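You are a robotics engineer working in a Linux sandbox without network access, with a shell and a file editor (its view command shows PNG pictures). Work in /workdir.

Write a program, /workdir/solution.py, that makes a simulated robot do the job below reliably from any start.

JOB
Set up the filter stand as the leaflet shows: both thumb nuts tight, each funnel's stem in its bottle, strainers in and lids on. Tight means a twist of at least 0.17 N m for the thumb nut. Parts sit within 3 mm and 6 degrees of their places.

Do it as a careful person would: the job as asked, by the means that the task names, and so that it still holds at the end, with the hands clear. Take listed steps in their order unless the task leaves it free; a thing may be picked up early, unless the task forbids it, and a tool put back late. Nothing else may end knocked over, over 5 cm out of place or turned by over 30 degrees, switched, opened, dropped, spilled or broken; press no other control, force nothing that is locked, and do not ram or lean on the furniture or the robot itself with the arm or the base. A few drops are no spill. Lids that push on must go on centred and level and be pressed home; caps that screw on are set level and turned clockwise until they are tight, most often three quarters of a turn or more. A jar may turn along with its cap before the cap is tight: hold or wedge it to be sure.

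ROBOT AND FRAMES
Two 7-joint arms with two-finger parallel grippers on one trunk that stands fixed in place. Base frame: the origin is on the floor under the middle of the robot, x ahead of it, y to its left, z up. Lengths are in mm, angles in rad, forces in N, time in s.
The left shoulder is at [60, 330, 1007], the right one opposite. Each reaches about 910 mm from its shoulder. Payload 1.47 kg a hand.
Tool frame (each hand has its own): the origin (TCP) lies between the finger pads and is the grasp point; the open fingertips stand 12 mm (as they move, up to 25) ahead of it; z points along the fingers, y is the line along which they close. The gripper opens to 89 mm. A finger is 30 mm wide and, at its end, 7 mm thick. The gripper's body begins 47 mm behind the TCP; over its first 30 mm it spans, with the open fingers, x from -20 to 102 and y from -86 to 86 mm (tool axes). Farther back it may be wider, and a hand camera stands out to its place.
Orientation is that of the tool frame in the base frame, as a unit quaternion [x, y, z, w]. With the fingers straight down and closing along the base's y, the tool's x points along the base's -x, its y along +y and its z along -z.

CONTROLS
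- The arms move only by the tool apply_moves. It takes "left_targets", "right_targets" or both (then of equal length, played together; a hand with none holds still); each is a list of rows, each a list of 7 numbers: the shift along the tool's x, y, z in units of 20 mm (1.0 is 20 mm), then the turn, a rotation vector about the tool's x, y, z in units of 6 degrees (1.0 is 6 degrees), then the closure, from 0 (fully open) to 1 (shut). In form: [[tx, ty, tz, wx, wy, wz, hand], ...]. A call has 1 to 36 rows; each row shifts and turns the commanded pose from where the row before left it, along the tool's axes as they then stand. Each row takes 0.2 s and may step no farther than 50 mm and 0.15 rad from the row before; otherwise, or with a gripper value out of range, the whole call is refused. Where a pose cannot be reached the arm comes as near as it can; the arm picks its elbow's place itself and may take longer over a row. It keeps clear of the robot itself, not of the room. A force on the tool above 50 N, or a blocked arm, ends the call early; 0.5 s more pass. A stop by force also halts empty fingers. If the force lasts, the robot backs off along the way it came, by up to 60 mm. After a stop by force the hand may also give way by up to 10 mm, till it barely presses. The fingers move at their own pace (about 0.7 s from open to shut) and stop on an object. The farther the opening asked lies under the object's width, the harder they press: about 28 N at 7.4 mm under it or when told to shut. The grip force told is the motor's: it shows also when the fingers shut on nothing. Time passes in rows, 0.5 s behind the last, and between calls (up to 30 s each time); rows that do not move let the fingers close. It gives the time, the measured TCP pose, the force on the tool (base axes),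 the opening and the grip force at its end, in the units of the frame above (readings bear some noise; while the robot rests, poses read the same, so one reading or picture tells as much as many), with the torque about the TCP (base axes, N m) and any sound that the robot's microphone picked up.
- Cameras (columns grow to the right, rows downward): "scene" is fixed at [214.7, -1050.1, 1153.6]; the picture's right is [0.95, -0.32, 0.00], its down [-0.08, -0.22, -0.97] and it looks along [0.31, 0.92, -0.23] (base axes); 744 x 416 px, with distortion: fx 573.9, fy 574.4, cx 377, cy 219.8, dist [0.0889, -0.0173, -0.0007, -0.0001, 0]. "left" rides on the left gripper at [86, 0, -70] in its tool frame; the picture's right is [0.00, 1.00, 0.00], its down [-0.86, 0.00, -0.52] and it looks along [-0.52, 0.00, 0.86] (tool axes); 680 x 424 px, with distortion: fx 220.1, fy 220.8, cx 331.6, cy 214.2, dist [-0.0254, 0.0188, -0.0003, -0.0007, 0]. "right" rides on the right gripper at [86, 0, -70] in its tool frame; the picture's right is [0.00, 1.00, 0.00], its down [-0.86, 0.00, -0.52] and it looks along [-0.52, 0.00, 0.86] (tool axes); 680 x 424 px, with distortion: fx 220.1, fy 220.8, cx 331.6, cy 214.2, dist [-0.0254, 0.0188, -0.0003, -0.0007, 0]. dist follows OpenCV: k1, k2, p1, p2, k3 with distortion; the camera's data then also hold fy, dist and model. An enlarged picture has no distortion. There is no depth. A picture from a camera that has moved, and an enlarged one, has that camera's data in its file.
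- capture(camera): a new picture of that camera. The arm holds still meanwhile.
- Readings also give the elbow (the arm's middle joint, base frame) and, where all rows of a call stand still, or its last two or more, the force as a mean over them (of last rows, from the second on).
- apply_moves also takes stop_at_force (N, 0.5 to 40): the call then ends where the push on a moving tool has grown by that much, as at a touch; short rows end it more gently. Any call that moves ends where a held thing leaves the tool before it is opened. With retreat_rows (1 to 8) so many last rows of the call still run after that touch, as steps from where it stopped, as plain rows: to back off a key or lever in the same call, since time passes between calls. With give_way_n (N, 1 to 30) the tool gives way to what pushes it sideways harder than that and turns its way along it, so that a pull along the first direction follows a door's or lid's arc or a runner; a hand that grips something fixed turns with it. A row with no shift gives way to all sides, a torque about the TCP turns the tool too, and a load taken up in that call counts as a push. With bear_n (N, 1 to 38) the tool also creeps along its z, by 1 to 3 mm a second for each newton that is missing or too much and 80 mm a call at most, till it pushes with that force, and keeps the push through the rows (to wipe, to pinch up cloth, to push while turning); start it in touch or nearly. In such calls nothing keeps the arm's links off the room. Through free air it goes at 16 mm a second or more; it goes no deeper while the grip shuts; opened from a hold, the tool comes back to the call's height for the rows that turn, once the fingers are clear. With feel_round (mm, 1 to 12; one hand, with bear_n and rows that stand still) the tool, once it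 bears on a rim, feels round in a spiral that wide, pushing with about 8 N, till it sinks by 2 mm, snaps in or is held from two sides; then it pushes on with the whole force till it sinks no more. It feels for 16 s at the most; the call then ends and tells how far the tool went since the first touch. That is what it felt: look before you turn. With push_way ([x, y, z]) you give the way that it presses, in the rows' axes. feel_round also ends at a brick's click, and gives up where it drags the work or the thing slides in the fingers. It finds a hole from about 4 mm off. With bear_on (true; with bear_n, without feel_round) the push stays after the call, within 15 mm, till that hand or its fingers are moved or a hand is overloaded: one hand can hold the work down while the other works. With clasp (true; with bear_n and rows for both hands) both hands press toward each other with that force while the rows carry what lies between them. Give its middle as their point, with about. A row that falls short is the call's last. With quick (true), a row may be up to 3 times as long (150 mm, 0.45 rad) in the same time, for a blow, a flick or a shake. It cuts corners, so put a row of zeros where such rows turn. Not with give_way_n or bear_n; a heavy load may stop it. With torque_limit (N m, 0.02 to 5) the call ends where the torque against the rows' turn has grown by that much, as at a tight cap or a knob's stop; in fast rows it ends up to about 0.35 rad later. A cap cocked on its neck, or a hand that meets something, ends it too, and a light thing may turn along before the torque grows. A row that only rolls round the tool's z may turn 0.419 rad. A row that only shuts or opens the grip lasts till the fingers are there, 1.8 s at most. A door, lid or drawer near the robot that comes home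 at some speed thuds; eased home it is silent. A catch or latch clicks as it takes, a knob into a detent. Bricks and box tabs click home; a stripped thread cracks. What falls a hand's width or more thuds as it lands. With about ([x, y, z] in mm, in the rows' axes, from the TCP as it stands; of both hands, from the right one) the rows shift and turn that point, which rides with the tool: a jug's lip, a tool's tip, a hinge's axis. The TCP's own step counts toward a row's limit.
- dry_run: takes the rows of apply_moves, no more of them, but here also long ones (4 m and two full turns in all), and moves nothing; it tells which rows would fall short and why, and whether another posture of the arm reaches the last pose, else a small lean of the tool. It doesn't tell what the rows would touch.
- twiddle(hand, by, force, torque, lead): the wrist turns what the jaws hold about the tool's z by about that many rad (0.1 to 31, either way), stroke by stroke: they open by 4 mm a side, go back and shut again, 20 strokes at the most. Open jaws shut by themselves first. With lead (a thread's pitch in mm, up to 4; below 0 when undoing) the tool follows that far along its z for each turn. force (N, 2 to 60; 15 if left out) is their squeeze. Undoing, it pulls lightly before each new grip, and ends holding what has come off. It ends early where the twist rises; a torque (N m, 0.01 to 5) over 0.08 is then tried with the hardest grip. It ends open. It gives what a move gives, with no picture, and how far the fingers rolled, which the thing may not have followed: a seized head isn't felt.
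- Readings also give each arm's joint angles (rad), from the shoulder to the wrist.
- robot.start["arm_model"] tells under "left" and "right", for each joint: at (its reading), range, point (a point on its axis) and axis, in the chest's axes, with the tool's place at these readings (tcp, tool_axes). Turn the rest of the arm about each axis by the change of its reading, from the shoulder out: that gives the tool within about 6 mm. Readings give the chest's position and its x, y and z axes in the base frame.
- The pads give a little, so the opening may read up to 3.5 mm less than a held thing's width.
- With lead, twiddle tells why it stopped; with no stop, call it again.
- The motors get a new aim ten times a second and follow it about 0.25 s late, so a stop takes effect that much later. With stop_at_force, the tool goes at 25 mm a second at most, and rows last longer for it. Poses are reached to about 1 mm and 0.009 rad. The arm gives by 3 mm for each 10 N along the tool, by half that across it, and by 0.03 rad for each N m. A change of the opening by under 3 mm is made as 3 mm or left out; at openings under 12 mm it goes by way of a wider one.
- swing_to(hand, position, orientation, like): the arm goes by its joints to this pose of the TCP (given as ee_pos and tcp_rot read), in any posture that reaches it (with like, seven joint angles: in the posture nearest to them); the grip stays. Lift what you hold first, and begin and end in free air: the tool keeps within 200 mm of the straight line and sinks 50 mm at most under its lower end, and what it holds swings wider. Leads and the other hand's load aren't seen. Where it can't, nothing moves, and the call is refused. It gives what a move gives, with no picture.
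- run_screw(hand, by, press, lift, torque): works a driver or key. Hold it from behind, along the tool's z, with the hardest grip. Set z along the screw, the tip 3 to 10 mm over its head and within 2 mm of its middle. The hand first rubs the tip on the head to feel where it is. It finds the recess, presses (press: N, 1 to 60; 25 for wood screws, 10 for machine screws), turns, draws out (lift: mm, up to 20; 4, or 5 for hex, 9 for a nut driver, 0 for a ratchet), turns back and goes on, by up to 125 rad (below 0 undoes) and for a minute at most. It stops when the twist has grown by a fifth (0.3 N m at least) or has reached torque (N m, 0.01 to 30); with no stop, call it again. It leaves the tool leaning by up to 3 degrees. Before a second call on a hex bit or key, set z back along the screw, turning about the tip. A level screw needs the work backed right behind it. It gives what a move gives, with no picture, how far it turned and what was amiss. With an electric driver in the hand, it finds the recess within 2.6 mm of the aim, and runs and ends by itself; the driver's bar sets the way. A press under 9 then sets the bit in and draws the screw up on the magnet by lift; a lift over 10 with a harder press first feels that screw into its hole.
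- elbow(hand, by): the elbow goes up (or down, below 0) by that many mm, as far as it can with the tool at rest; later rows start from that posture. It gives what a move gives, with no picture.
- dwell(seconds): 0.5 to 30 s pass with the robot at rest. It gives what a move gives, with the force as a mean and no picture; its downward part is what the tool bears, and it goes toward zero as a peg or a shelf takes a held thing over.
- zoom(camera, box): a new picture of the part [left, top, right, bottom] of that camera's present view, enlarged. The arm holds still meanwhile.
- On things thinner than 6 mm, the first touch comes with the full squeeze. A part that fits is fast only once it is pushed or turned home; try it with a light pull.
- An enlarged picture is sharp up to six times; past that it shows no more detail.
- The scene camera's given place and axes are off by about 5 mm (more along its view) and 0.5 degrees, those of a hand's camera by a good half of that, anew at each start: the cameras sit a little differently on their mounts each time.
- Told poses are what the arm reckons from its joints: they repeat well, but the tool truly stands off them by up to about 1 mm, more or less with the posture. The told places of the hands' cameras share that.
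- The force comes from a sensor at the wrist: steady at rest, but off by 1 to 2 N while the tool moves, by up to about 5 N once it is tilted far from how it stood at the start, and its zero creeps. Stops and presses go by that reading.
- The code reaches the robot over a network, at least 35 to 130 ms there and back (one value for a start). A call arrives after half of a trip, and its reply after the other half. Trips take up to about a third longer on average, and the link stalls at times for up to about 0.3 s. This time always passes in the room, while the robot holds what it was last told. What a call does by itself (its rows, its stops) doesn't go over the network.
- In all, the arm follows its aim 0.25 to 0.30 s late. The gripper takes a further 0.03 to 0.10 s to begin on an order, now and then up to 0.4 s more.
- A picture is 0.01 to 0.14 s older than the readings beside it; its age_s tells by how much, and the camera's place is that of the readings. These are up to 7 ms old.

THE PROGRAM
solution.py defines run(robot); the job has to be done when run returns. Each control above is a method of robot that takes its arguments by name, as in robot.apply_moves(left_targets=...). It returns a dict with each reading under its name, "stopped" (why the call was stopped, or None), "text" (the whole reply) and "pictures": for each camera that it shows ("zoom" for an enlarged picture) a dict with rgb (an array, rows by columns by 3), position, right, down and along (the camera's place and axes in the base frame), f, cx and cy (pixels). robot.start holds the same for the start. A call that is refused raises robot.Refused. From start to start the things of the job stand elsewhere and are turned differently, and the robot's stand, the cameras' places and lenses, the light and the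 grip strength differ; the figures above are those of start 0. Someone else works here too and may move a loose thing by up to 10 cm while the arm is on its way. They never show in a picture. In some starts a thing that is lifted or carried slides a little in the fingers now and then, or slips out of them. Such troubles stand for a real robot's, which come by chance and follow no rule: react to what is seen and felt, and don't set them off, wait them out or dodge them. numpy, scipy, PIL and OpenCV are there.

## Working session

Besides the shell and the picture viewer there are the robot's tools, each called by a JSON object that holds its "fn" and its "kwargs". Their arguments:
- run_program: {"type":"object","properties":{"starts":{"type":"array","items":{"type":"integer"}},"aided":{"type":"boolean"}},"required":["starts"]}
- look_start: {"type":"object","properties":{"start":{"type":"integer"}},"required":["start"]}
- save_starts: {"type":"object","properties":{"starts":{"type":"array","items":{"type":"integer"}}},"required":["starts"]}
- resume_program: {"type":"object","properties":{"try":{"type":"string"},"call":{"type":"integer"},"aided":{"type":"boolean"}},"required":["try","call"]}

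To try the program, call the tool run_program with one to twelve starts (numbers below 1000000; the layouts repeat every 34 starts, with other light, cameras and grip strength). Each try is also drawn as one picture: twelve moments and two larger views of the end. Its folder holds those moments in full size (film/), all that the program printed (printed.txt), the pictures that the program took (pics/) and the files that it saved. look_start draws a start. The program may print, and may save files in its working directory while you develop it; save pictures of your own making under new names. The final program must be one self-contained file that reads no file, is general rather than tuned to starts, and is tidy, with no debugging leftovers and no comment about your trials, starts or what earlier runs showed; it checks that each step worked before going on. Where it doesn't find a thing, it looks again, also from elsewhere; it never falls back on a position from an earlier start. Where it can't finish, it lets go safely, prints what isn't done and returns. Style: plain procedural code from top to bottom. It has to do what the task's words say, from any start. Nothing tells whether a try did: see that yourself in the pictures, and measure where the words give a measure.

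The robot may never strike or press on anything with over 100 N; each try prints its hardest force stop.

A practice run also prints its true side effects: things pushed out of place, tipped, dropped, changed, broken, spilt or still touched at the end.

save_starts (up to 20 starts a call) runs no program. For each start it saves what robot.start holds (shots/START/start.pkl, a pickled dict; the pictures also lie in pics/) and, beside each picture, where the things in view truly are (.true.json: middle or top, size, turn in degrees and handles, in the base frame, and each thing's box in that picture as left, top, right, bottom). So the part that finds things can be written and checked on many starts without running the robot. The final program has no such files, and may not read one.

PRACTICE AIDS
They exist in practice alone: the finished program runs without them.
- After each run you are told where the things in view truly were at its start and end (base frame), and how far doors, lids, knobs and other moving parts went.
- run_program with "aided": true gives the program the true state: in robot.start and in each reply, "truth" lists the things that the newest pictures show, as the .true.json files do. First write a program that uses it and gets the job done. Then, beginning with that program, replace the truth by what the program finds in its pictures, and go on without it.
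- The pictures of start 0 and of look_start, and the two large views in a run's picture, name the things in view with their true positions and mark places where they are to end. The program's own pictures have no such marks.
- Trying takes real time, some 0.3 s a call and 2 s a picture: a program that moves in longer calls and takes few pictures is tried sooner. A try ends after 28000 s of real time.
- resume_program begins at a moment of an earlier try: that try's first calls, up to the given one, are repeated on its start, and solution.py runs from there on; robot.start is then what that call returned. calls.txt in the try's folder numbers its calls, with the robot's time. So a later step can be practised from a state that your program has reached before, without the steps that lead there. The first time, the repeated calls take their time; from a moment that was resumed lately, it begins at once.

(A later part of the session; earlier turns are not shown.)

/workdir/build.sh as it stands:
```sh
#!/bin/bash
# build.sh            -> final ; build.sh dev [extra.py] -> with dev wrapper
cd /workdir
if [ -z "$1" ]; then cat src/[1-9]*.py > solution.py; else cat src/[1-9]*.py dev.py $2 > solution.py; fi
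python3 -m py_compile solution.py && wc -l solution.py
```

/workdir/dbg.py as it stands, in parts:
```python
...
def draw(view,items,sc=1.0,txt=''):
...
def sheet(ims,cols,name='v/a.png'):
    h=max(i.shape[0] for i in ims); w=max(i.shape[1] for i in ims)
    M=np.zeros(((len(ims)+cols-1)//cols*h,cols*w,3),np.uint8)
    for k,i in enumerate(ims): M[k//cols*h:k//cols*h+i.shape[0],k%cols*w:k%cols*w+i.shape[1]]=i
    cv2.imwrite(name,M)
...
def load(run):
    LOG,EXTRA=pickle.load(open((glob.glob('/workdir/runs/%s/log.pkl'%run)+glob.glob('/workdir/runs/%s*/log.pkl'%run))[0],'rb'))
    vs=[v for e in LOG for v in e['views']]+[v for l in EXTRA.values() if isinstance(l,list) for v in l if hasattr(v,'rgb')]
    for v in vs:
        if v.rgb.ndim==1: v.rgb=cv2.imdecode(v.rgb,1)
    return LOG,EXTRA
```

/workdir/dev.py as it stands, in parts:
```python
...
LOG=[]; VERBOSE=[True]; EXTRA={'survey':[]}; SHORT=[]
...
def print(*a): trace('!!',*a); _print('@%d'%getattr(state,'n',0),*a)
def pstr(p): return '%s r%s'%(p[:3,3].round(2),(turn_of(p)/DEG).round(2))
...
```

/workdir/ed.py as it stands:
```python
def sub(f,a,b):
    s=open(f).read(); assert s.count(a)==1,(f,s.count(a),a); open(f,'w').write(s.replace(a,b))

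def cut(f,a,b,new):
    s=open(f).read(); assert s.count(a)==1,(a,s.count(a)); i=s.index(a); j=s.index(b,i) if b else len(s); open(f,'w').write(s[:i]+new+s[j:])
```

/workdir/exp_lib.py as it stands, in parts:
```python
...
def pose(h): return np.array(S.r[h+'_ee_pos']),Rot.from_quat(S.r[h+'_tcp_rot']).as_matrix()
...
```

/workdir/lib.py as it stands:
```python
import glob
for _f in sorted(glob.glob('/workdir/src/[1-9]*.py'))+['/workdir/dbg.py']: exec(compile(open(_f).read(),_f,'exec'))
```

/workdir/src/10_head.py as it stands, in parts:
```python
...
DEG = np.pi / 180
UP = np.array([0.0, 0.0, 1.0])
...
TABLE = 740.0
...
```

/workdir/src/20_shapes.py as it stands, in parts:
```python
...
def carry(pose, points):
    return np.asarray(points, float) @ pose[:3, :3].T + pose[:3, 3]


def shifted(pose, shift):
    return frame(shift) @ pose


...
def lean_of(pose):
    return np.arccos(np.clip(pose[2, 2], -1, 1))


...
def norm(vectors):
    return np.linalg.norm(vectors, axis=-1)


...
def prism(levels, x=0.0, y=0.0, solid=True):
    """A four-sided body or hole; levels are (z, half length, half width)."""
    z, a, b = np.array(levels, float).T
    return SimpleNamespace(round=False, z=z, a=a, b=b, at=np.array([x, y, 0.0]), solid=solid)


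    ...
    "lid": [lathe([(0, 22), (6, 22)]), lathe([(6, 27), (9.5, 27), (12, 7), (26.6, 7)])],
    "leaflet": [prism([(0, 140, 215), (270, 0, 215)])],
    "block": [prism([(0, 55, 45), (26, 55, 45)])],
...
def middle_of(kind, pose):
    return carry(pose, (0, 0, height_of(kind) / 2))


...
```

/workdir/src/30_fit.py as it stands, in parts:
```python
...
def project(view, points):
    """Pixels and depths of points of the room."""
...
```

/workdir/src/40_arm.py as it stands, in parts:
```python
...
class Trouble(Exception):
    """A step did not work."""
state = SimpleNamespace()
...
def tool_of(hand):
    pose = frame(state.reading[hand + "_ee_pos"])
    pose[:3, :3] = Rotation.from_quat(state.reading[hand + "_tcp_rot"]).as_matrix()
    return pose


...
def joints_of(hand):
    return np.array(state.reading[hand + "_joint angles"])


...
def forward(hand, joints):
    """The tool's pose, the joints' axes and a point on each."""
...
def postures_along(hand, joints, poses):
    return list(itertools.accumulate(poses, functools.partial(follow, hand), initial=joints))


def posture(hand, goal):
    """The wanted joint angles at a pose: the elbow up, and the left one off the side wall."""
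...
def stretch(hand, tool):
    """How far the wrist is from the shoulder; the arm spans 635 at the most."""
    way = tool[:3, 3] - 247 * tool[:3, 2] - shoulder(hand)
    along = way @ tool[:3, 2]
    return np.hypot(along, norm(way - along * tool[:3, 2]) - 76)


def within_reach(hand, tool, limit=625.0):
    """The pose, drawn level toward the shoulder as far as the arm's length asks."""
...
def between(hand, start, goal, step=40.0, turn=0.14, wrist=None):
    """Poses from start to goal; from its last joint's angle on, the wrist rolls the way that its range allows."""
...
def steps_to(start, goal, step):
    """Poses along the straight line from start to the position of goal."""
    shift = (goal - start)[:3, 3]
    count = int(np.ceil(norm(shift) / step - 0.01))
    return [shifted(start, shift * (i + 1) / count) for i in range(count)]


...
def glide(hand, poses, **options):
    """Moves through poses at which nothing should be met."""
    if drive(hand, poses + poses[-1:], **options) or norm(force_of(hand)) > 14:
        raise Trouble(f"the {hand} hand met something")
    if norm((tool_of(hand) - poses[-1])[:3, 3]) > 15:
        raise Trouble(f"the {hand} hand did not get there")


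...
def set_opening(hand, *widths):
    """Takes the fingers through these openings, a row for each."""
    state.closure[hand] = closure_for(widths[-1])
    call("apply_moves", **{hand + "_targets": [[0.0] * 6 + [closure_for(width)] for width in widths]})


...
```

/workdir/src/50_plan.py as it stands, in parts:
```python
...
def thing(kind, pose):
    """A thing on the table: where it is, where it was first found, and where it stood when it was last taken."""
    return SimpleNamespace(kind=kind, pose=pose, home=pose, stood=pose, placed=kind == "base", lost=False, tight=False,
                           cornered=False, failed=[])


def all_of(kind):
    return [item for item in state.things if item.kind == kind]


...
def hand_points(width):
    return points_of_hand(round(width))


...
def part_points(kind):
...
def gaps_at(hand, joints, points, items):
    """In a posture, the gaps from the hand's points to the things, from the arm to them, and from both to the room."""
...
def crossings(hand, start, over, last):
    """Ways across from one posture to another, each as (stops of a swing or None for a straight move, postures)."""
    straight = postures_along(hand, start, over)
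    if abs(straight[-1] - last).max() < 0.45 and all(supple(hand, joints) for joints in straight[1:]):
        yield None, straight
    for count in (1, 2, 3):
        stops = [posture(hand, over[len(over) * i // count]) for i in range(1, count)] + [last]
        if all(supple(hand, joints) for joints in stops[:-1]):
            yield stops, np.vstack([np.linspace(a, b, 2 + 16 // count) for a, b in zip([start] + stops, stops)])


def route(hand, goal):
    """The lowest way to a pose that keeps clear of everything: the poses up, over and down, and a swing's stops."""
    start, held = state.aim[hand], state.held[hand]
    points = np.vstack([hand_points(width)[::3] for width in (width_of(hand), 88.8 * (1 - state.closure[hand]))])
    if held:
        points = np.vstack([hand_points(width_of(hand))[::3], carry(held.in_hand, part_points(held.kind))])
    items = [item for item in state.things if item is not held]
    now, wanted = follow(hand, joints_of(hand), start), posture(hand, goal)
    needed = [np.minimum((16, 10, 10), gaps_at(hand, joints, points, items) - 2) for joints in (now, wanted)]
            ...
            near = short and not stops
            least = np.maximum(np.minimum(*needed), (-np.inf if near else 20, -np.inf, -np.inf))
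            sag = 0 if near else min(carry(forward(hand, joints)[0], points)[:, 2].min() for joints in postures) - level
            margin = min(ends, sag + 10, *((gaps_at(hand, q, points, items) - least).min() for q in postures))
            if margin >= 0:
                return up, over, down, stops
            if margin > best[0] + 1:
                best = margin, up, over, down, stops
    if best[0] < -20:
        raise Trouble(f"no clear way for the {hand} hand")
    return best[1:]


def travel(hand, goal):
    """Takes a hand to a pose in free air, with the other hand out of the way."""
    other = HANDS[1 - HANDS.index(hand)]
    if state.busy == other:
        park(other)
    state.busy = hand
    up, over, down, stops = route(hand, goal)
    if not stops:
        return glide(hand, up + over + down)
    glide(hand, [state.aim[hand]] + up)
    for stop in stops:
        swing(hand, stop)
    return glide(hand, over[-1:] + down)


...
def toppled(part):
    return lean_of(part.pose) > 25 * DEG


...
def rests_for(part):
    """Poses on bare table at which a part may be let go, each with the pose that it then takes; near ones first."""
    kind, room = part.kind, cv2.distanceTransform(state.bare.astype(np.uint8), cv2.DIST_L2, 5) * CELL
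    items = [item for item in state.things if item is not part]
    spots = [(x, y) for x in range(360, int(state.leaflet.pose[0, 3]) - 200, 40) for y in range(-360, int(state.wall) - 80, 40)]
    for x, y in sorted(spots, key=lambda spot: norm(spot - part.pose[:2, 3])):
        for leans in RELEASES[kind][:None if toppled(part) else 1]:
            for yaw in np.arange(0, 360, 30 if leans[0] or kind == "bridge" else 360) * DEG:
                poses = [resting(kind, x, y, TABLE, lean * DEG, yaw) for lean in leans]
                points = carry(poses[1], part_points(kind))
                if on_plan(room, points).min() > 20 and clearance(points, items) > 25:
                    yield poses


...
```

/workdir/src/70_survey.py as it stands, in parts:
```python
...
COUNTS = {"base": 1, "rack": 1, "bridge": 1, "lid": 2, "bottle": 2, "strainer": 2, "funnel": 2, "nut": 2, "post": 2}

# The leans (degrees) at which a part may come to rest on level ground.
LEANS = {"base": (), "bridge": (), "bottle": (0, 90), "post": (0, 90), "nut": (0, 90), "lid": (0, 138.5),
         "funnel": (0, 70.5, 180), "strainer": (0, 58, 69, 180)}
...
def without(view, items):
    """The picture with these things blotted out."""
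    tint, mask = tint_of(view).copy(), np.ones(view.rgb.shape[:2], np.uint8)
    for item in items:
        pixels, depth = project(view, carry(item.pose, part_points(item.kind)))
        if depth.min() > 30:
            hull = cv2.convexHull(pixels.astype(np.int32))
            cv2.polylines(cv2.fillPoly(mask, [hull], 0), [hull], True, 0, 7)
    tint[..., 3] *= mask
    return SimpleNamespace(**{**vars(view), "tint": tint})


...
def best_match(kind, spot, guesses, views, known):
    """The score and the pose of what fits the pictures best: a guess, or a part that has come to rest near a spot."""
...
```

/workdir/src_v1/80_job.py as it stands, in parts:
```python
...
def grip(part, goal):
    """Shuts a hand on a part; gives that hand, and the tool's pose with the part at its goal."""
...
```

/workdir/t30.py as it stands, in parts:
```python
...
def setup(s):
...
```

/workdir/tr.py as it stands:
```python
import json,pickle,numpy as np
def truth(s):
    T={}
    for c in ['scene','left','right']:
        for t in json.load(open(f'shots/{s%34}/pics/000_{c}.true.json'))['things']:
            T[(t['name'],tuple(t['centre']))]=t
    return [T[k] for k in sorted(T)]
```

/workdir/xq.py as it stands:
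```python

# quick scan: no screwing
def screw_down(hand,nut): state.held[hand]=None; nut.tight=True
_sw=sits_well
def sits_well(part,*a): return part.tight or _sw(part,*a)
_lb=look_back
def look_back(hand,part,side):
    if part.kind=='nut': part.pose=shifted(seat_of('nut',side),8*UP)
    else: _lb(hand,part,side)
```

```bash
cd /workdir; sed -n 40,80p t30.py; cat > t57.py <<'E'
exec(open('t30.py').read().split("if __name__")[0])
_go=go
def go(hand,goal):
    j=joints_of(hand).copy(); a=state.aim[hand]; r=_go(hand,goal)
    if r=='!':
        print('from',pstr(a),j.round(2),'to',pstr(goal),posture(hand,goal).round(2),'wall',state.wall)
        pts=hand_points(70)[::3]; items=state.things
        print('ends',gaps_at(hand,j,pts,items).round(),gaps_at(hand,posture(hand,goal),pts,items).round(),'elbow',forward(hand,posture(hand,goal))[2][3].round())
        limit=max(628,stretch(hand,a),stretch(hand,goal))
        for h in (900,960,1020,1080):
            tops=[within_reach(hand,shifted(p,max(0,h-p[2,3])*UP),limit) for p in (a,goal)]
            rise,fall=postures_along(hand,j,steps_to(a,tops[0],30)),postures_along(hand,posture(hand,goal),steps_to(goal,tops[1],30))
            over=[within_reach(hand,p,limit) for p in between(hand,*tops,30,wrist=rise[-1][6])]
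            print(h,np.min([gaps_at(hand,q,pts,items) for q in fall],axis=0).round(),[(s and len(s),np.min([gaps_at(hand,q,pts,items) for q in P],axis=0).round()) for s,P in crossings(hand,rise[-1],over,fall[-1])])
    return r
sys.argv=['x','[4]']
exec('if 1'+open('t30.py').read().split("if __name__=='__main__'")[1])
E
python3 t57.py
```

```text
            side=o*far; seat=seat_of(kind,side); c=[i for i in all_of(kind) if not i.placed]
            part=min(c,key=lambda item: norm((item.pose - seat)[:2, 3])) if c else thing(kind,seat)
            if not c: state.things.append(part)
            else: yield part,seat
            part.pose=seat; part.placed=True; part.side=side
if __name__=='__main__':
  for s in eval(sys.argv[1]):
    setup(s); out=[]; t0=time.time()
    for h in HANDS: put(h,PARK[h],88)
    for part,seat in steps():
        try:
            ch,pick,place,rest=plan_move(part,seat); r=simulate(part,ch,pick,place,rest)
            h=ch[0]; up=lifted(place,30+26); up=within_reach(h,up,633); put(h,up,part.grip.width+9,follow(h,joints_of(h),up,6))
            out.append('%s:%s%d%s%s%s'%(part.kind[:2],ch[0][0],round(ch[2]/DEG),'/%d'%ch[3] if ch[3] else '','R' if rest is not None else '',r))
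        except Trouble as e: out.append(part.kind+':FAIL')
    print(s,*out,'%.0fs'%(time.time()-t0),flush=True)
  print('route time',np.mean([a for a,b in STAT]),max(a for a,b in STAT))
from [ 480.  300. 1400.] r[147.45   0.   103.24] [-0.89 -0.88  0.5   2.    0.98  0.82 -0.6 ] to [660.07 310.3  841.25] r[ 115.39 -121.59   16.22] [ 0.33  0.66 -0.5   1.57  0.65  1.11 -2.05] wall 479.0
ends [100.  50. 118.] [30. 50. 37.] elbow [ 272.  284. 1211.]
900 [30. 50. 32.] [(1, array([ 75.,  50., -53.])), (2, array([ 75.,  50., -18.])), (3, array([ 75.,  50., -14.]))]
960 [30. 50. 27.] [(1, array([100.,  50., -53.])), (2, array([100.,  50., -24.])), (3, array([100.,  50., -16.]))]
1020 [30. 50. 23.] [(1, array([100.,  50., -55.])), (2, array([100.,  50., -35.])), (3, array([100.,  50., -24.]))]
1080 [30. 50. 18.] [(1, array([100.,  50., -66.])), (2, array([100.,  50., -40.])), (3, array([100.,  50., -29.]))]
4 bo:r0-1 bo:r01- po:r16-- po:r0-- br:r01- nu:r161- nu:r0-- fu:l8p-1- fu:r0p111 st:r16-- st:l16p1!2 li:r8p11- li:r8-- 21s
route time 0.13926176367134885 0.3224308490753174
```

```bash
cd /workdir; python3 - <<'E'
from ed import *
sub('src/50_plan.py','''    """Ways across from one posture to another, each as (stops of a swing or None for a straight move, postures)."""''','''    """Ways across from one posture to another, each as (stops of a swing or None for a straight move, postures).

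    The left arm's last way bows out from the side wall.
    """''')
sub('src/50_plan.py','''    for count in (1, 2, 3):
        stops = [posture(hand, over[len(over) * i // count]) for i in range(1, count)] + [last]
''','''    for count, bow in [(1, 0), (2, 0), (3, 0)] + [(3, -100)] * (hand == "left"):
        stops = [posture(hand, shifted(over[len(over) * i // count], (0, bow, 0))) for i in range(1, count)] + [last]
''')
sub('src/50_plan.py','''    spots = [(x, y) for x in range(360, int(state.leaflet.pose[0, 3]) - 200, 40) for y in range(-360, int(state.wall) - 80, 40)]
''','''    spots = itertools.product(np.arange(360, state.leaflet.pose[0, 3] - 200, 40), np.arange(-360, state.wall - 80, 40))
''')
E
python3 t57.py; cat > t58.py <<'E'
# how far routes fall short of their margins
exec(open('t30.py').read().split("if __name__")[0])
src=open('src/50_plan.py').read(); a=src.index('def route'); b=src.index('def travel')
exec(src[a:b].replace('    if best[0] < -20:','    print("short %.0f"%best[0],hand,goal[:3,3].round(),end="; ")\n    if best[0] < -20:'))
exec('if 1'+open('t30.py').read().split("if __name__=='__main__'")[1].replace('print(s,*out,','print("L%d"%s,'))
E
timeout 570 python3 t58.py "range(0,34,2)" > o1.txt 2>&1 & timeout 570 python3 t58.py "range(1,34,2)" > o2.txt 2>&1; wait; grep -h short o1.txt o2.txt
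```

```text
4 bo:r0-1 bo:r01- po:r16-- po:r0-- br:r01- nu:r161- nu:r0-- fu:l8p-1- fu:r0p111 st:r16-- st:l16p13- li:r8p11- li:r8-- 22s
route time 0.14992518424987794 0.4635441303253174
short -1 left [611.  71. 994.]; L2 17s
short -4 left [ 629.  -56. 1013.]; L8 16s
short -9 left [697.  39. 998.]; L12 14s
short -2 left [672. -85. 832.]; short -3 left [610. 143. 994.]; L20 18s
```

```bash
cd /workdir; python3 - <<'E'
from ed import *
sub('src/70_survey.py','"post": (0, 90), "nut"','"post": (0, 80, 90, 100), "nut"')
sub('src/70_survey.py','# The leans (degrees) at which a part may come to rest on level ground.','# The leans (degrees) at which a part may come to rest; a post may lie with one end on the block.')
E
grep match runs/048_start169/trace.txt | cut -c1-100 | sed -n '3,100p' | awk 'NR%2==1' | tr '\n' ';'; cat > t59.py <<'E'
# replay post matches of 169 at the true spot
exec(open('t30.py').read().split("if __name__")[0])
setup(33); LOG,_=load('048_start169'); ims=[]
for i,spot in eval(sys.argv[1]):
    e=LOG[i]; known=[thing(o.kind,o.pose) for o in e['others']]; t=time.time(); spot=np.array(spot,float)
    s,p=best_match('post',spot,[],e['views'],known)
    if s>0.1: s,p=max((s,p),best_match('post',middle_of('post',p)[:2],[p],e['views'],known),key=first)
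    print(i,round(s,2),p is not None and (middle_of('post',p).round(),round(lean_of(p)/DEG)),'%.0fs'%(time.time()-t))
    ims+=[draw(v,[('post',p,known)] if p is not None else [],0.5,'%d %.2f'%(i,s)) for v in e['views']]
sheet(ims,4)
E
python3 t59.py "[(68,(670,-221)),(74,(734,-82)),(74,(720,-215)),(80,(727,-176)),(86,(727,-176)),(90,(727,-176))]"
```

```text
  match68 @140 post [ 670. -221.] s 0.42 (array([ 732., -145.,  747.]), 90) 13s;  match70 @157 post [732. -80.] s 0.38 (array([732., -82., 747.]), 90) 6s;  match72 @164 post [732. -82.] s 0.40 (array([734., -82., 747.]), 90) 6s;  match74 @174 post [734. -82.] s 0.49 (array([739., -83., 742.]), 91) 7s;  match78 @184 post [741. -83.] s 0.38 (array([766., -84., 747.]), 90) 7s;  match82 @194 post [765. -83.] s 0.42 (array([770., -74., 753.]), 90) 6s;  match92 @234 post [786. -64.] s 0.43 (array([793., -77., 766.]), 89) 6s;  match94 @238 post [793. -81.] s 0.44 (array([794., -83., 765.]), 94) 6s;  match96 @250 post [744. -83.] s 0.44 (array([797., -83., 751.]), 87) 7s;  match98 @254 post [797. -83.] s 0.44 (array([797., -84., 750.]), 91) 7s;  match100 @262 post [797. -84.] s 0.55 (array([803., -76., 744.]), 91) 7s;  match102 @266 post [803. -76.] s 0.50 (array([802., -76., 749.]), 92) 7s;  match104 @274 post [802. -76.] s 0.57 (array([806., -67., 750.]), 91) 7s;  match106 @278 post [806. -67.] s 0.58 (array([806., -68., 746.]), 92) 7s;  match108 @286 post [806. -68.] s 0.62 (array([810., -59., 750.]), 90) 7s;  match110 @290 post [810. -59.] s 0.64 (array([811., -60., 745.]), 93) 7s;  match112 @299 post [812. -60.] s 0.67 (array([814., -53., 750.]), 90) 7s;68 0.51 (array([732., -80., 747.]), 90) 34s
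74 0.41 (array([ 739., -114.,  747.]), 90) 23s
74 0.53 (array([ 795., -142.,  740.]), 85) 24s
80 0.45 (array([ 768., -106.,  747.]), 90) 12s
86 0.53 (array([ 783., -105.,  747.]), 90) 12s
90 0.27 (array([ 808., -159.,  747.]), 90) 11s
```

View /workdir/v/a.png

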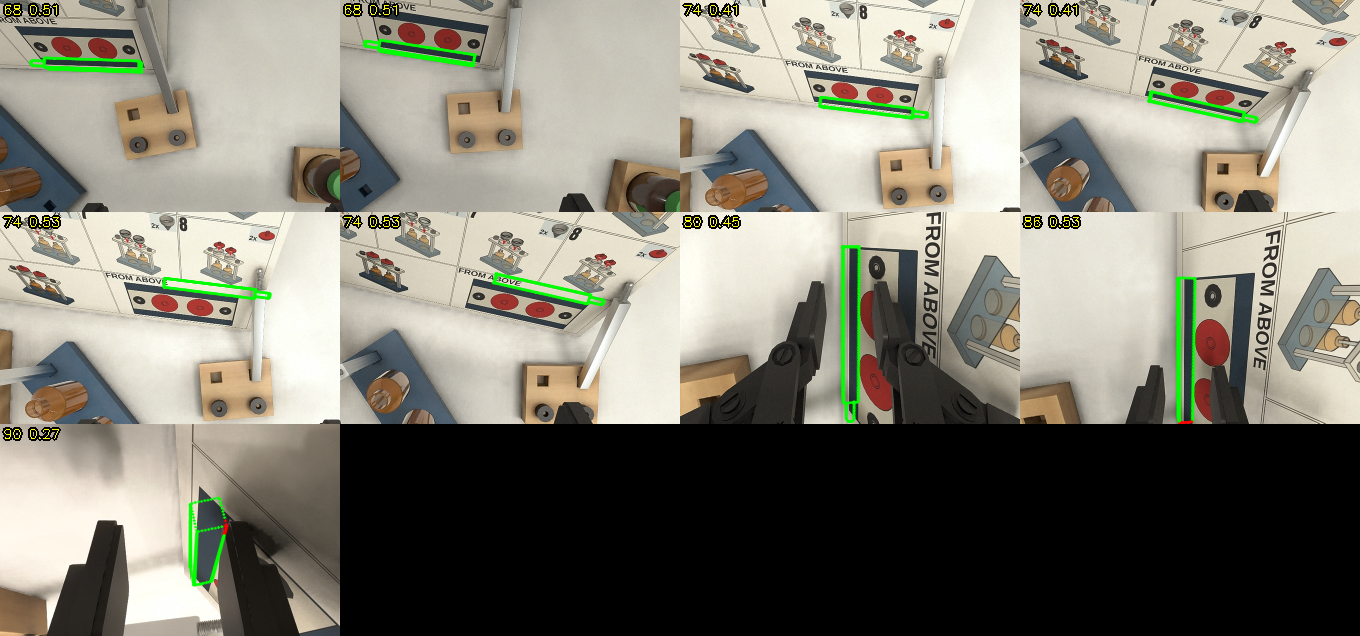

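```bash
cd /workdir; python3 - <<'E'
from ed import *
sub('src/20_shapes.py','prism([(0, 140, 215), (270, 0, 215)])','prism([(-30, 140, 215), (0, 140, 215), (270, 0, 215)])')
sub('src/70_survey.py','''    """The picture with these things blotted out."""''','''    """The picture with these things and the leaflet blotted out."""''')
sub('src/70_survey.py','''    for item in items:
        pixels, depth = project(view, carry(item.pose, part_points(item.kind)))
        if depth.min() > 30:
            hull = cv2.convexHull(pixels.astype(np.int32))
''','''    for item in (*items, state.leaflet):
        points = carry(item.pose, part_points(item.kind))
        pixels, depth = project(view, points[points[:, 2] > TABLE - 5])
        if (depth > 30).any():
            hull = cv2.convexHull(pixels[depth > 30].astype(np.int32))
''')
E
python3 t59.py "[(68,(670,-221)),(74,(734,-82)),(78,(727,-176)),(82,(727,-176)),(92,(727,-176)),(96,(727,-176))]"
```

```text
68 0.19 (array([ 603., -199.,  771.]), 92) 46s
74 0.19 (array([ 618., -134.,  773.]), 90) 35s
78 0.19 (array([ 615., -138.,  747.]), 90) 24s
82 0.12 (array([ 672., -143.,  747.]), 90) 25s
92 0.39 (array([ 672., -231.,  778.]), 81) 37s
96 0.21 (array([ 593., -146.,  747.]), 90) 35s
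```

View /workdir/v/a.png

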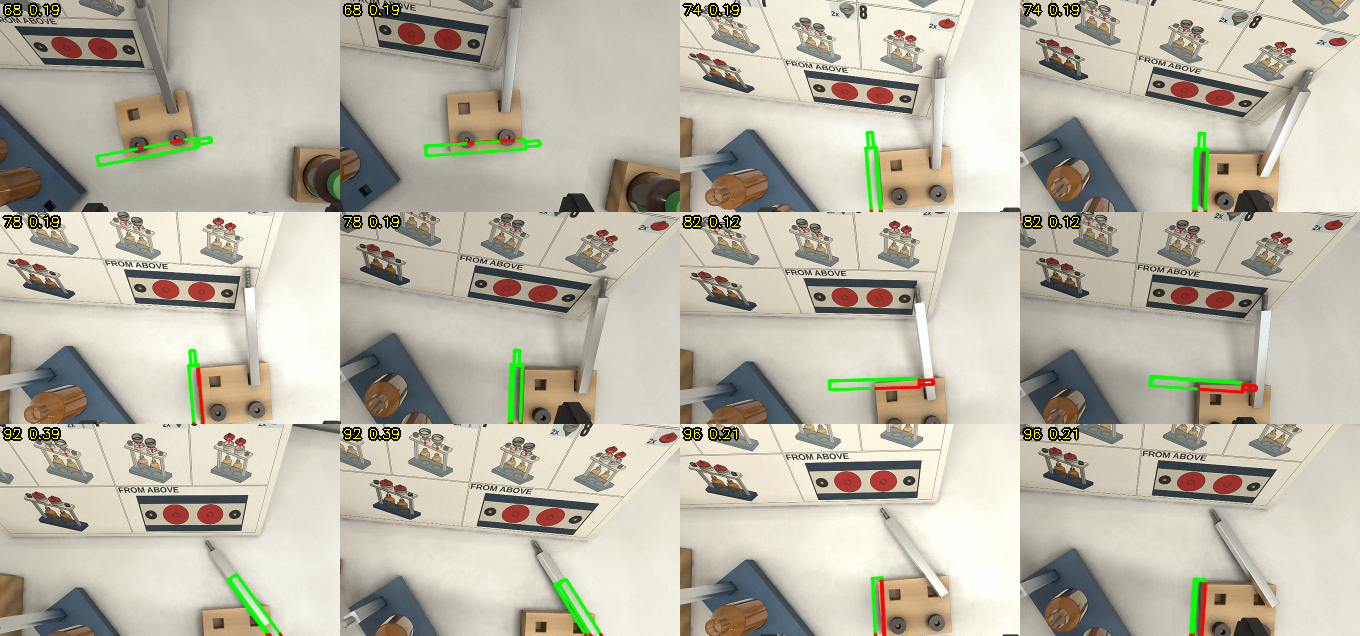

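```bash
cd /workdir; sed -i "s/^setup(33);/setup(33); state.leaflet.pose[0,3]+=85;/" t59.py; python3 t59.py "[(92,(727,-176)),(96,(700,-200)),(104,(690,-210))]"
```

```text
92 0.53 (array([ 727., -178.,  762.]), 104) 24s
96 0.49 (array([ 728., -178.,  762.]), 103) 29s
104 0.51 (array([ 711., -194.,  767.]), 78) 51s
```

View /workdir/v/a.png

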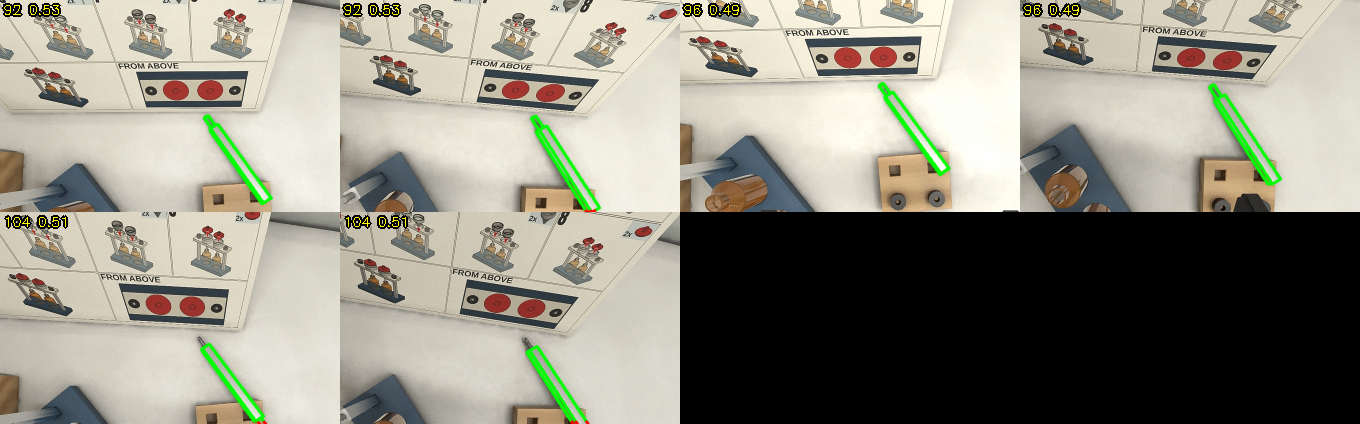

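```bash
cd /workdir; cat > x7.py <<'E'

# recovery test: one part of each kind is let go early in its lift
_ins=insert; DROPPED=set(); KINDS=('bottle','post','bridge','nut','funnel','strainer','lid')
def insert(hand,part,side,place):
    if part.kind in KINDS and part.kind not in DROPPED and (COUNTS[part.kind]==1 or RNG.random()<0.5 or any(o.placed for o in all_of(part.kind))):
        DROPPED.add(part.kind); a=state.aim[hand]; way=(place-a)[:3,3]*(1,1,0)
        glide(hand,between(hand,a,within_reach(hand,shifted(a,RNG.uniform(40,85)*UP+way/norm(way)*RNG.uniform(0,15)),633),30))
        part.pose,part.lost,state.held[hand]=tool_of(hand)@part.in_hand,True,None
        set_opening(hand,part.grip.width+7,part.grip.width+7); raise Trouble('LET GO '+part.kind)
    _ins(hand,part,side,place)
_m7=mount
def mount(kind,side):
    try: _m7(kind,side)
    except Trouble as t:
        print('FAILED',t)
        if kind in('post','bridge'): raise
        for o in state.things:
            if o.lost: o.lost=False; o.pose=shifted(o.pose,(0,0,-900))
        if kind in ('bottle','nut'):
            o=max([o for o in all_of(kind) if not o.placed],key=lambda o:len(o.failed)+100*(o.pose[2,3]<0)+50*toppled(o)); o.placed,o.side=True,side
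        else: raise
_r7=run
def run(robot):
    global RNG; RNG=np.random.default_rng(int(abs(robot.start['left_ee_pos'][0]*10+robot.start['pictures']['scene']['position'][0]*10))); _r7(robot)
E
./build.sh dev "xq.py x7.py"
```

```text
1918 solution.py
```

{"fn": "run_program", "kwargs": {"starts": [169,150,153,158]}}

```text
start 169: the program ran to its end; ended at 1311 s after 608 calls; force stops 0; side effects: none; picture: runs/049_start169/film.png
truly, at the start (base frame, mm): filter stand base middle [567.0, 32.0, 752.0], turned -134.0 degrees; funnel bridge middle [365.0, 29.0, 756.0], turned 96.0 degrees; square post middle [656.0, -160.0, 831.0], turned -76.0 degrees; catch bottle middle [388.0, -171.0, 786.0], turned -115.0 degrees; plastic funnel middle [631.0, 294.0, 791.0], turned -86.0 degrees; cone strainer middle [454.0, 299.0, 765.0], turned -11.0 degrees; strainer lid middle [334.0, 323.0, 754.0], turned 90.0 degrees; square post middle [670.0, -218.0, 831.0], turned -76.0 degrees; catch bottle middle [549.0, -307.0, 786.0], turned 153.0 degrees; plastic funnel middle [637.0, 214.0, 791.0], turned -86.0 degrees; cone strainer middle [557.0, 208.0, 803.0], turned -86.0 degrees; strainer lid middle [424.0, 215.0, 754.0], turned -154.0 degrees; thumb nut middle [610.0, -171.0, 772.0], turned -76.0 degrees; thumb nut middle [625.0, -229.0, 772.0], turned -76.0 degrees; bridge rest middle [372.0, -6.0, 745.0], turned -89.0 degrees; post block middle [642.0, -194.0, 756.0], turned -76.0 degrees
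truly, at the end (base frame, mm): filter stand base middle [567.0, 32.0, 752.0], turned -134.0 degrees; funnel bridge middle [567.0, 32.0, 899.0], turned -133.0 degrees; square post middle [628.0, 96.0, 831.0], turned 45.0 degrees; catch bottle middle [592.0, 57.0, 804.0], turned -54.0 degrees; plastic funnel middle [542.0, 6.0, 878.0], turned -33.0 degrees; cone strainer middle [543.0, 6.0, 904.0], turned -14.0 degrees; strainer lid middle [544.0, 6.0, 938.0], turned 56.0 degrees; square post middle [507.0, -32.0, 831.0], turned -44.0 degrees; catch bottle middle [543.0, 6.0, 804.0], turned 175.0 degrees; plastic funnel middle [592.0, 59.0, 878.0], turned -34.0 degrees; cone strainer middle [592.0, 58.0, 904.0], turned -58.0 degrees; strainer lid middle [593.0, 58.0, 938.0], turned 169.0 degrees; thumb nut middle [628.0, 96.0, 919.0], turned -7.0 degrees; thumb nut middle [507.0, -32.0, 911.0], turned -155.0 degrees; citrus feed bottle middle [575.0, -455.0, 795.0], turned -90.0 degrees; tube connector middle [444.0, -459.0, 746.0], turned 180.0 degrees
@57 With a bottle: LET GO bottle.
@70 found bottle [ 458. -157.  764.] lean 90
@88 found bottle [ 481. -160.  763.] lean 90
@165 With a post: LET GO post.
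@171 found post [ 661. -210.  851.] lean 0
@200 With a bridge: LET GO bridge.
@212 found bridge [376.  29. 755.] lean 1
@275 With a nut: LET GO nut.
@281 found nut [ 598. -200.  772.] lean 2
@311 With a funnel: LET GO funnel.
@319 found funnel [634. 216. 791.] lean 0
@372 With a strainer: LET GO strainer.
@380 found strainer [556. 208. 845.] lean 177
@387 With a strainer: the strainer is not where it was seen.
@395 found strainer [556. 208. 844.] lean 178
@406 With a strainer: the strainer is not where it was seen.
@415 found strainer [556. 208. 844.] lean 177
@433 With a strainer: the strainer is not where it was seen.
@439 found strainer [555. 208. 844.] lean 179
@458 With a strainer: the strainer is not where it was seen.
@464 found strainer [556. 208. 845.] lean 177
@495 found strainer [456. 148. 755.] lean 58
@554 With a lid: LET GO lid.
@562 found lid [422. 213. 753.] lean 1
@604 The filter stand is set up.

start 150: the program ran to its end; ended at 1173 s after 386 calls; force stops 0; side effects: none; picture: runs/049_start150/film.png
truly, at the start (base frame, mm): filter stand base middle [569.0, 95.0, 752.0], turned 93.0 degrees; funnel bridge middle [445.0, 95.0, 756.0], turned -75.0 degrees; square post middle [706.0, -116.0, 831.0], turned -89.0 degrees; catch bottle middle [674.0, -39.0, 786.0], turned 18.0 degrees; plastic funnel middle [650.0, 340.0, 791.0], turned -90.0 degrees; cone strainer middle [610.0, 456.0, 765.0], turned -163.0 degrees; strainer lid middle [419.0, 412.0, 754.0], turned 39.0 degrees; square post middle [707.0, -176.0, 831.0], turned -89.0 degrees; catch bottle middle [518.0, -130.0, 786.0], turned 112.0 degrees; plastic funnel middle [374.0, 318.0, 781.0], turned -63.0 degrees; cone strainer middle [570.0, 260.0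, 803.0], turned -90.0 degrees; strainer lid middle [481.0, 285.0, 754.0], turned 121.0 degrees; thumb nut middle [659.0, -116.0, 772.0], turned -89.0 degrees; thumb nut middle [660.0, -176.0, 772.0], turned -89.0 degrees; bridge rest middle [445.0, 95.0, 745.0], turned -75.0 degrees; post block middle [684.0, -146.0, 756.0], turned -89.0 degrees
truly, at the end (base frame, mm): filter stand base middle [569.0, 95.0, 752.0], turned 93.0 degrees; funnel bridge middle [445.0, 95.0, 756.0], turned -75.0 degrees; square post middle [771.0, -115.0, 808.0], turned -97.0 degrees; catch bottle middle [571.0, 59.0, 804.0], turned -24.0 degrees; plastic funnel middle [650.0, 340.0, 791.0], turned -90.0 degrees; cone strainer middle [610.0, 456.0, 765.0], turned -163.0 degrees; strainer lid middle [419.0, 412.0, 754.0], turned 39.0 degrees; square post middle [573.0, 7.0, 831.0], turned 2.0 degrees; catch bottle middle [568.0, 131.0, 804.0], turned 85.0 degrees; plastic funnel middle [374.0, 318.0, 781.0], turned -63.0 degrees; cone strainer middle [570.0, 260.0, 803.0], turned -90.0 degrees; strainer lid middle [481.0, 285.0, 754.0], turned 121.0 degrees; thumb nut middle [659.0, -116.0, 772.0], turned -90.0 degrees; thumb nut middle [660.0, -176.0, 772.0], turned -90.0 degrees; tube connector middle [420.0, -413.0, 746.0], turned 180.0 degrees; tube connector middle [457.0, -391.0, 746.0], turned 180.0 degrees
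@69 With a bottle: LET GO bottle.
@82 found bottle [ 523. -117.  786.] lean 0
@121 With a post: LET GO post.
@127 found post [ 648. -120.  747.] lean 90
@127 With a post: no grip reaches the post and its place.
@131 found post [ 647. -120.  743.] lean 93
@172 found post [ 650. -115.  753.] lean 95
@172 With a post: no grip reaches the post and its place.
@176 found post [ 646. -115.  753.] lean 95
@186 found post [ 647. -116.  752.] lean 96
@186 With a post: no grip reaches the post and its place.
@190 found post [ 650. -115.  755.] lean 93
@209 found post [ 647. -120.  752.] lean 84
@209 With a post: no grip reaches the post and its place.
@213 found post [ 647. -119.  756.] lean 84
@223 found post [ 646. -121.  756.] lean 84
@223 With a post: no grip reaches the post and its place.
@227 found post [ 647. -119.  756.] lean 84
@237 found post [ 646. -116.  757.] lean 87
@237 With a post: no grip reaches the post and its place.
@241 found post [ 647. -117.  757.] lean 87
@251 found post [ 636. -163.  758.] lean 82
@258 With a post: the post is not where it was seen.
@264 found post [ 645. -155.  778.] lean 59
@273 With a post: the fingers did not shut on the post.
@279 found post [ 644. -142.  794.] lean 42
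@283 With a post: the post is not where it was seen.
@291 found post [ 643. -134.  805.] lean 35
@293 With a post: the post is not where it was seen.
@299 found post [ 641. -133.  810.] lean 36
@311 With a post: the post is not where it was seen.
@317 found post [ 641. -130.  813.] lean 35
@330 With a post: the fingers did not shut on the post.
@342 found post [ 642. -127.  808.] lean 36
@357 With a post: the fingers did not shut on the post.
@369 found post [ 640. -128.  814.] lean 37
@380 With a post: the fingers did not shut on the post.
@382 FAILED a post could not be put in its place
@382 Stopped: a post could not be put in its place. Not done: post, bridge, nut, nut, funnel, funnel, strainer, strainer, lid, lid.

start 153: the program ran to its end; ended at 1026 s after 263 calls; force stops 0; side effects: none; picture: runs/049_start153/film.png
truly, at the start (base frame, mm): filter stand base middle [669.0, 3.0, 752.0], turned 106.0 degrees; funnel bridge middle [427.0, 30.0, 756.0], turned -95.0 degrees; square post middle [686.0, -178.0, 831.0], turned -101.0 degrees; catch bottle middle [520.0, -77.0, 786.0], turned -145.0 degrees; plastic funnel middle [693.0, 409.0, 781.0], turned 66.0 degrees; cone strainer middle [560.0, 258.0, 803.0], turned -92.0 degrees; strainer lid middle [391.0, 226.0, 754.0], turned -87.0 degrees; square post middle [675.0, -237.0, 831.0], turned -101.0 degrees; catch bottle middle [521.0, -339.0, 786.0], turned 180.0 degrees; plastic funnel middle [529.0, 416.0, 781.0], turned -61.0 degrees; cone strainer middle [536.0, 55.0, 765.0], turned -63.0 degrees; strainer lid middle [467.0, 234.0, 754.0], turned 172.0 degrees; thumb nut middle [640.0, -169.0, 772.0], turned -101.0 degrees; thumb nut middle [628.0, -228.0, 772.0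], turned -101.0 degrees; funnel rack middle [598.0, 217.0, 779.0], turned -92.0 degrees; bridge rest middle [450.0, 50.0, 745.0], turned -90.0 degrees
truly, at the end (base frame, mm): filter stand base middle [669.0, 3.0, 752.0], turned 106.0 degrees; funnel bridge middle [427.0, 30.0, 755.0], turned -95.0 degrees; square post middle [679.0, -86.0, 849.0], turned 16.0 degrees; catch bottle middle [680.0, -32.0, 804.0], turned -126.0 degrees; plastic funnel middle [693.0, 409.0, 781.0], turned 66.0 degrees; cone strainer middle [560.0, 258.0, 803.0], turned -92.0 degrees; strainer lid middle [391.0, 226.0, 754.0], turned -87.0 degrees; square post middle [693.0, -82.0, 831.0], turned 16.0 degrees; catch bottle middle [660.0, 38.0, 804.0], turned -94.0 degrees; plastic funnel middle [529.0, 416.0, 781.0], turned -61.0 degrees; cone strainer middle [536.0, 55.0, 765.0], turned -63.0 degrees; strainer lid middle [467.0, 234.0, 754.0], turned 172.0 degrees; thumb nut middle [639.0, -170.0, 772.0], turned -101.0 degrees; thumb nut middle [628.0, -229.0, 772.0], turned -101.0 degrees; tube connector middle [420.0, -413.0, 746.0], turned 180.0 degrees; tube connector middle [457.0, -391.0, 746.0], turned 180.0 degrees
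@49 With a bottle: LET GO bottle.
@55 found bottle [523. -82. 787.] lean 0
@103 With a post: LET GO post.
@109 found post [636. -36. 747.] lean 90
@109 With a post: no grip reaches the post and its place.
@113 found post [636. -35. 735.] lean 89
@115 With a post: the post is not where it was seen.
@121 found post [ 676. -241.  834.] lean 3
@123 With a post: the post is not where it was seen.
@129 found post [ 676. -242.  835.] lean 4
@133 With a post: the post is not where it was seen.
@139 found post [ 672. -250.  834.] lean 8
@194 found post [636. -35. 739.] lean 87
@194 With a post: no grip reaches the post and its place.
@198 found post [636. -35. 736.] lean 89
@198 With a post: the post cannot be pushed free.
@202 found post [636. -35. 737.] lean 89
@202 With a post: no grip reaches the post and its place.
@206 found post [637. -35. 737.] lean 89
@206 With a post: the post cannot be pushed free.
@210 found post [636. -34. 744.] lean 88
@210 With a post: no grip reaches the post and its place.
@214 found post [637. -34. 737.] lean 89
@214 With a post: the post cannot be pushed free.
@218 found post [637. -35. 736.] lean 92
@218 With a post: no grip reaches the post and its place.
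@222 found post [639. -41. 740.] lean 89
@222 With a post: the post cannot be pushed free.
@226 found post [638. -38. 742.] lean 88
@226 With a post: no grip reaches the post and its place.
@230 found post [639. -42. 740.] lean 88
@230 With a post: the post cannot be pushed free.
@234 found post [638. -39. 738.] lean 93
@234 With a post: no grip reaches the post and its place.
@238 found post [639. -40. 740.] lean 90
@238 With a post: the post cannot be pushed free.
@242 found post [639. -41. 738.] lean 91
@242 With a post: no grip reaches the post and its place.
@246 found post [639. -39. 738.] lean 93
@246 With a post: the post cannot be pushed free.
@250 found post [637. -34. 737.] lean 92
@250 With a post: no grip reaches the post and its place.
@254 found post [638. -34. 738.] lean 92
@254 With a post: the post cannot be pushed free.
@258 found post [637. -34. 741.] lean 92
@258 With a post: no grip reaches the post and its place.
@262 found post [637. -34. 740.] lean 88
@262 With a post: the post cannot be pushed free.
@262 FAILED a post could not be put in its place
@262 Stopped: a post could not be put in its place. Not done: post, bridge, nut, nut, funnel, funnel, strainer, strainer, lid, lid.

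start 158: the program ran to its end; ended at 1170 s after 383 calls; force stops 0; side effects: none; picture: runs/049_start158/film.png
truly, at the start (base frame, mm): filter stand base middle [648.0, -103.0, 752.0], turned 0.0 degrees; funnel bridge middle [425.0, -6.0, 756.0], turned -95.0 degrees; square post middle [644.0, -239.0, 831.0], turned -118.0 degrees; catch bottle middle [585.0, 83.0, 786.0], turned 164.0 degrees; plastic funnel middle [425.0, 269.0, 781.0], turned 98.0 degrees; cone strainer middle [822.0, 293.0, 765.0], turned -80.0 degrees; strainer lid middle [494.0, 450.0, 754.0], turned 126.0 degrees; square post middle [616.0, -292.0, 831.0], turned -118.0 degrees; catch bottle middle [442.0, -182.0, 786.0], turned -21.0 degrees; plastic funnel middle [718.0, 37.0, 781.0], turned 74.0 degrees; cone strainer middle [542.0, 192.0, 803.0], turned -91.0 degrees; strainer lid middle [407.0, 148.0, 754.0], turned -174.0 degrees; thumb nut middle [603.0, -217.0, 772.0], turned -118.0 degrees; thumb nut middle [575.0, -270.0, 772.0], turned -118.0 degrees; bridge rest middle [425.0, -6.0, 745.0], turned -95.0 degrees; post block middle [611.0, -255.0, 756.0], turned -118.0 degrees
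truly, at the end (base frame, mm): filter stand base middle [648.0, -103.0, 752.0], turned 0.0 degrees; funnel bridge middle [425.0, -6.0, 756.0], turned -95.0 degrees; square post middle [736.0, -103.0, 831.0], turned -90.0 degrees; catch bottle middle [682.0, -103.0, 804.0], turned 105.0 degrees; plastic funnel middle [425.0, 269.0, 781.0], turned 98.0 degrees; cone strainer middle [822.0, 293.0, 765.0], turned -80.0 degrees; strainer lid middle [494.0, 450.0, 754.0], turned 126.0 degrees; square post middle [607.0, -299.0, 831.0], turned -117.0 degrees; catch bottle middle [613.0, -103.0, 804.0], turned -120.0 degrees; plastic funnel middle [718.0, 37.0, 781.0], turned 74.0 degrees; cone strainer middle [542.0, 192.0, 803.0], turned -91.0 degrees; strainer lid middle [407.0, 148.0, 754.0], turned -174.0 degrees; thumb nut middle [597.0, -215.0, 772.0], turned -117.0 degrees; thumb nut middle [570.0, -269.0, 772.0], turned -117.0 degrees; tube connector middle [420.0, -463.0, 746.0], turned 180.0 degrees; tube connector middle [457.0, -441.0, 746.0], turned 180.0 degrees
th a bottle: LET GO bottle.
@100 found bottle [591.  78. 785.] lean 0
@156 With a post: LET GO post.
@162 found post [ 626. -146.  747.] lean 90
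@162 With a post: no grip reaches the post and its place.
@166 found post [ 625. -142.  756.] lean 92
@168 With a post: the post is not where it was seen.
@174 found post [ 629. -274.  834.] lean 23
@264 With a post: the post does not go into its place.
@275 found post [ 618. -275.  852.] lean 0
@279 With a post: the fingers met something on their way to the post.
@285 found post [ 618. -275.  852.] lean 0
@310 found post [ 624. -142.  746.] lean 88
@310 With a post: no grip reaches the post and its place.
@314 found post [ 624. -143.  751.] lean 90
@314 With a post: the post cannot be pushed free.
@318 found post [ 624. -143.  750.] lean 90
@318 With a post: no grip reaches the post and its place.
@324 found post [ 625. -142.  750.] lean 90
@324 With a post: the post cannot be pushed free.
@328 found post [ 624. -142.  750.] lean 90
@328 With a post: no grip reaches the post and its place.
@332 found post [ 624. -142.  750.] lean 90
@332 With a post: the post cannot be pushed free.
@336 found post [ 624. -143.  750.] lean 90
@336 With a post: no grip reaches the post and its place.
@340 found post [ 624. -142.  750.] lean 90
@340 With a post: the post cannot be pushed free.
@344 found post [ 624. -142.  750.] lean 90
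@344 With a post: no grip reaches the post and its place.
@348 found post [ 624. -142.  750.] lean 90
@348 With a post: the post cannot be pushed free.
@352 found post [ 624. -143.  750.] lean 90
@352 With a post: no grip reaches the post and its place.
@356 found post [ 624. -142.  750.] lean 90
@356 With a post: the post cannot be pushed free.
@360 found post [ 624. -142.  750.] lean 90
@360 With a post: no grip reaches the post and its place.
@364 found post [ 624. -142.  750.] lean 90
@364 With a post: the post cannot be pushed free.
@368 found post [ 625. -143.  750.] lean 90
@368 With a post: no grip reaches the post and its place.
@372 found post [ 625. -142.  750.] lean 90
@372 With a post: the post cannot be pushed free.
@376 found post [ 625. -143.  750.] lean 90
@376 With a post: no grip reaches the post and its place.
@380 found post [ 625. -142.  750.] lean 90
@380 With a post: the post cannot be pushed free.
@380 FAILED a post could not be put in its place
@380 Stopped: a post could not be put in its place. Not done: post, bridge, nut, nut, funnel, funnel, strainer, strainer, lid, lid.
```

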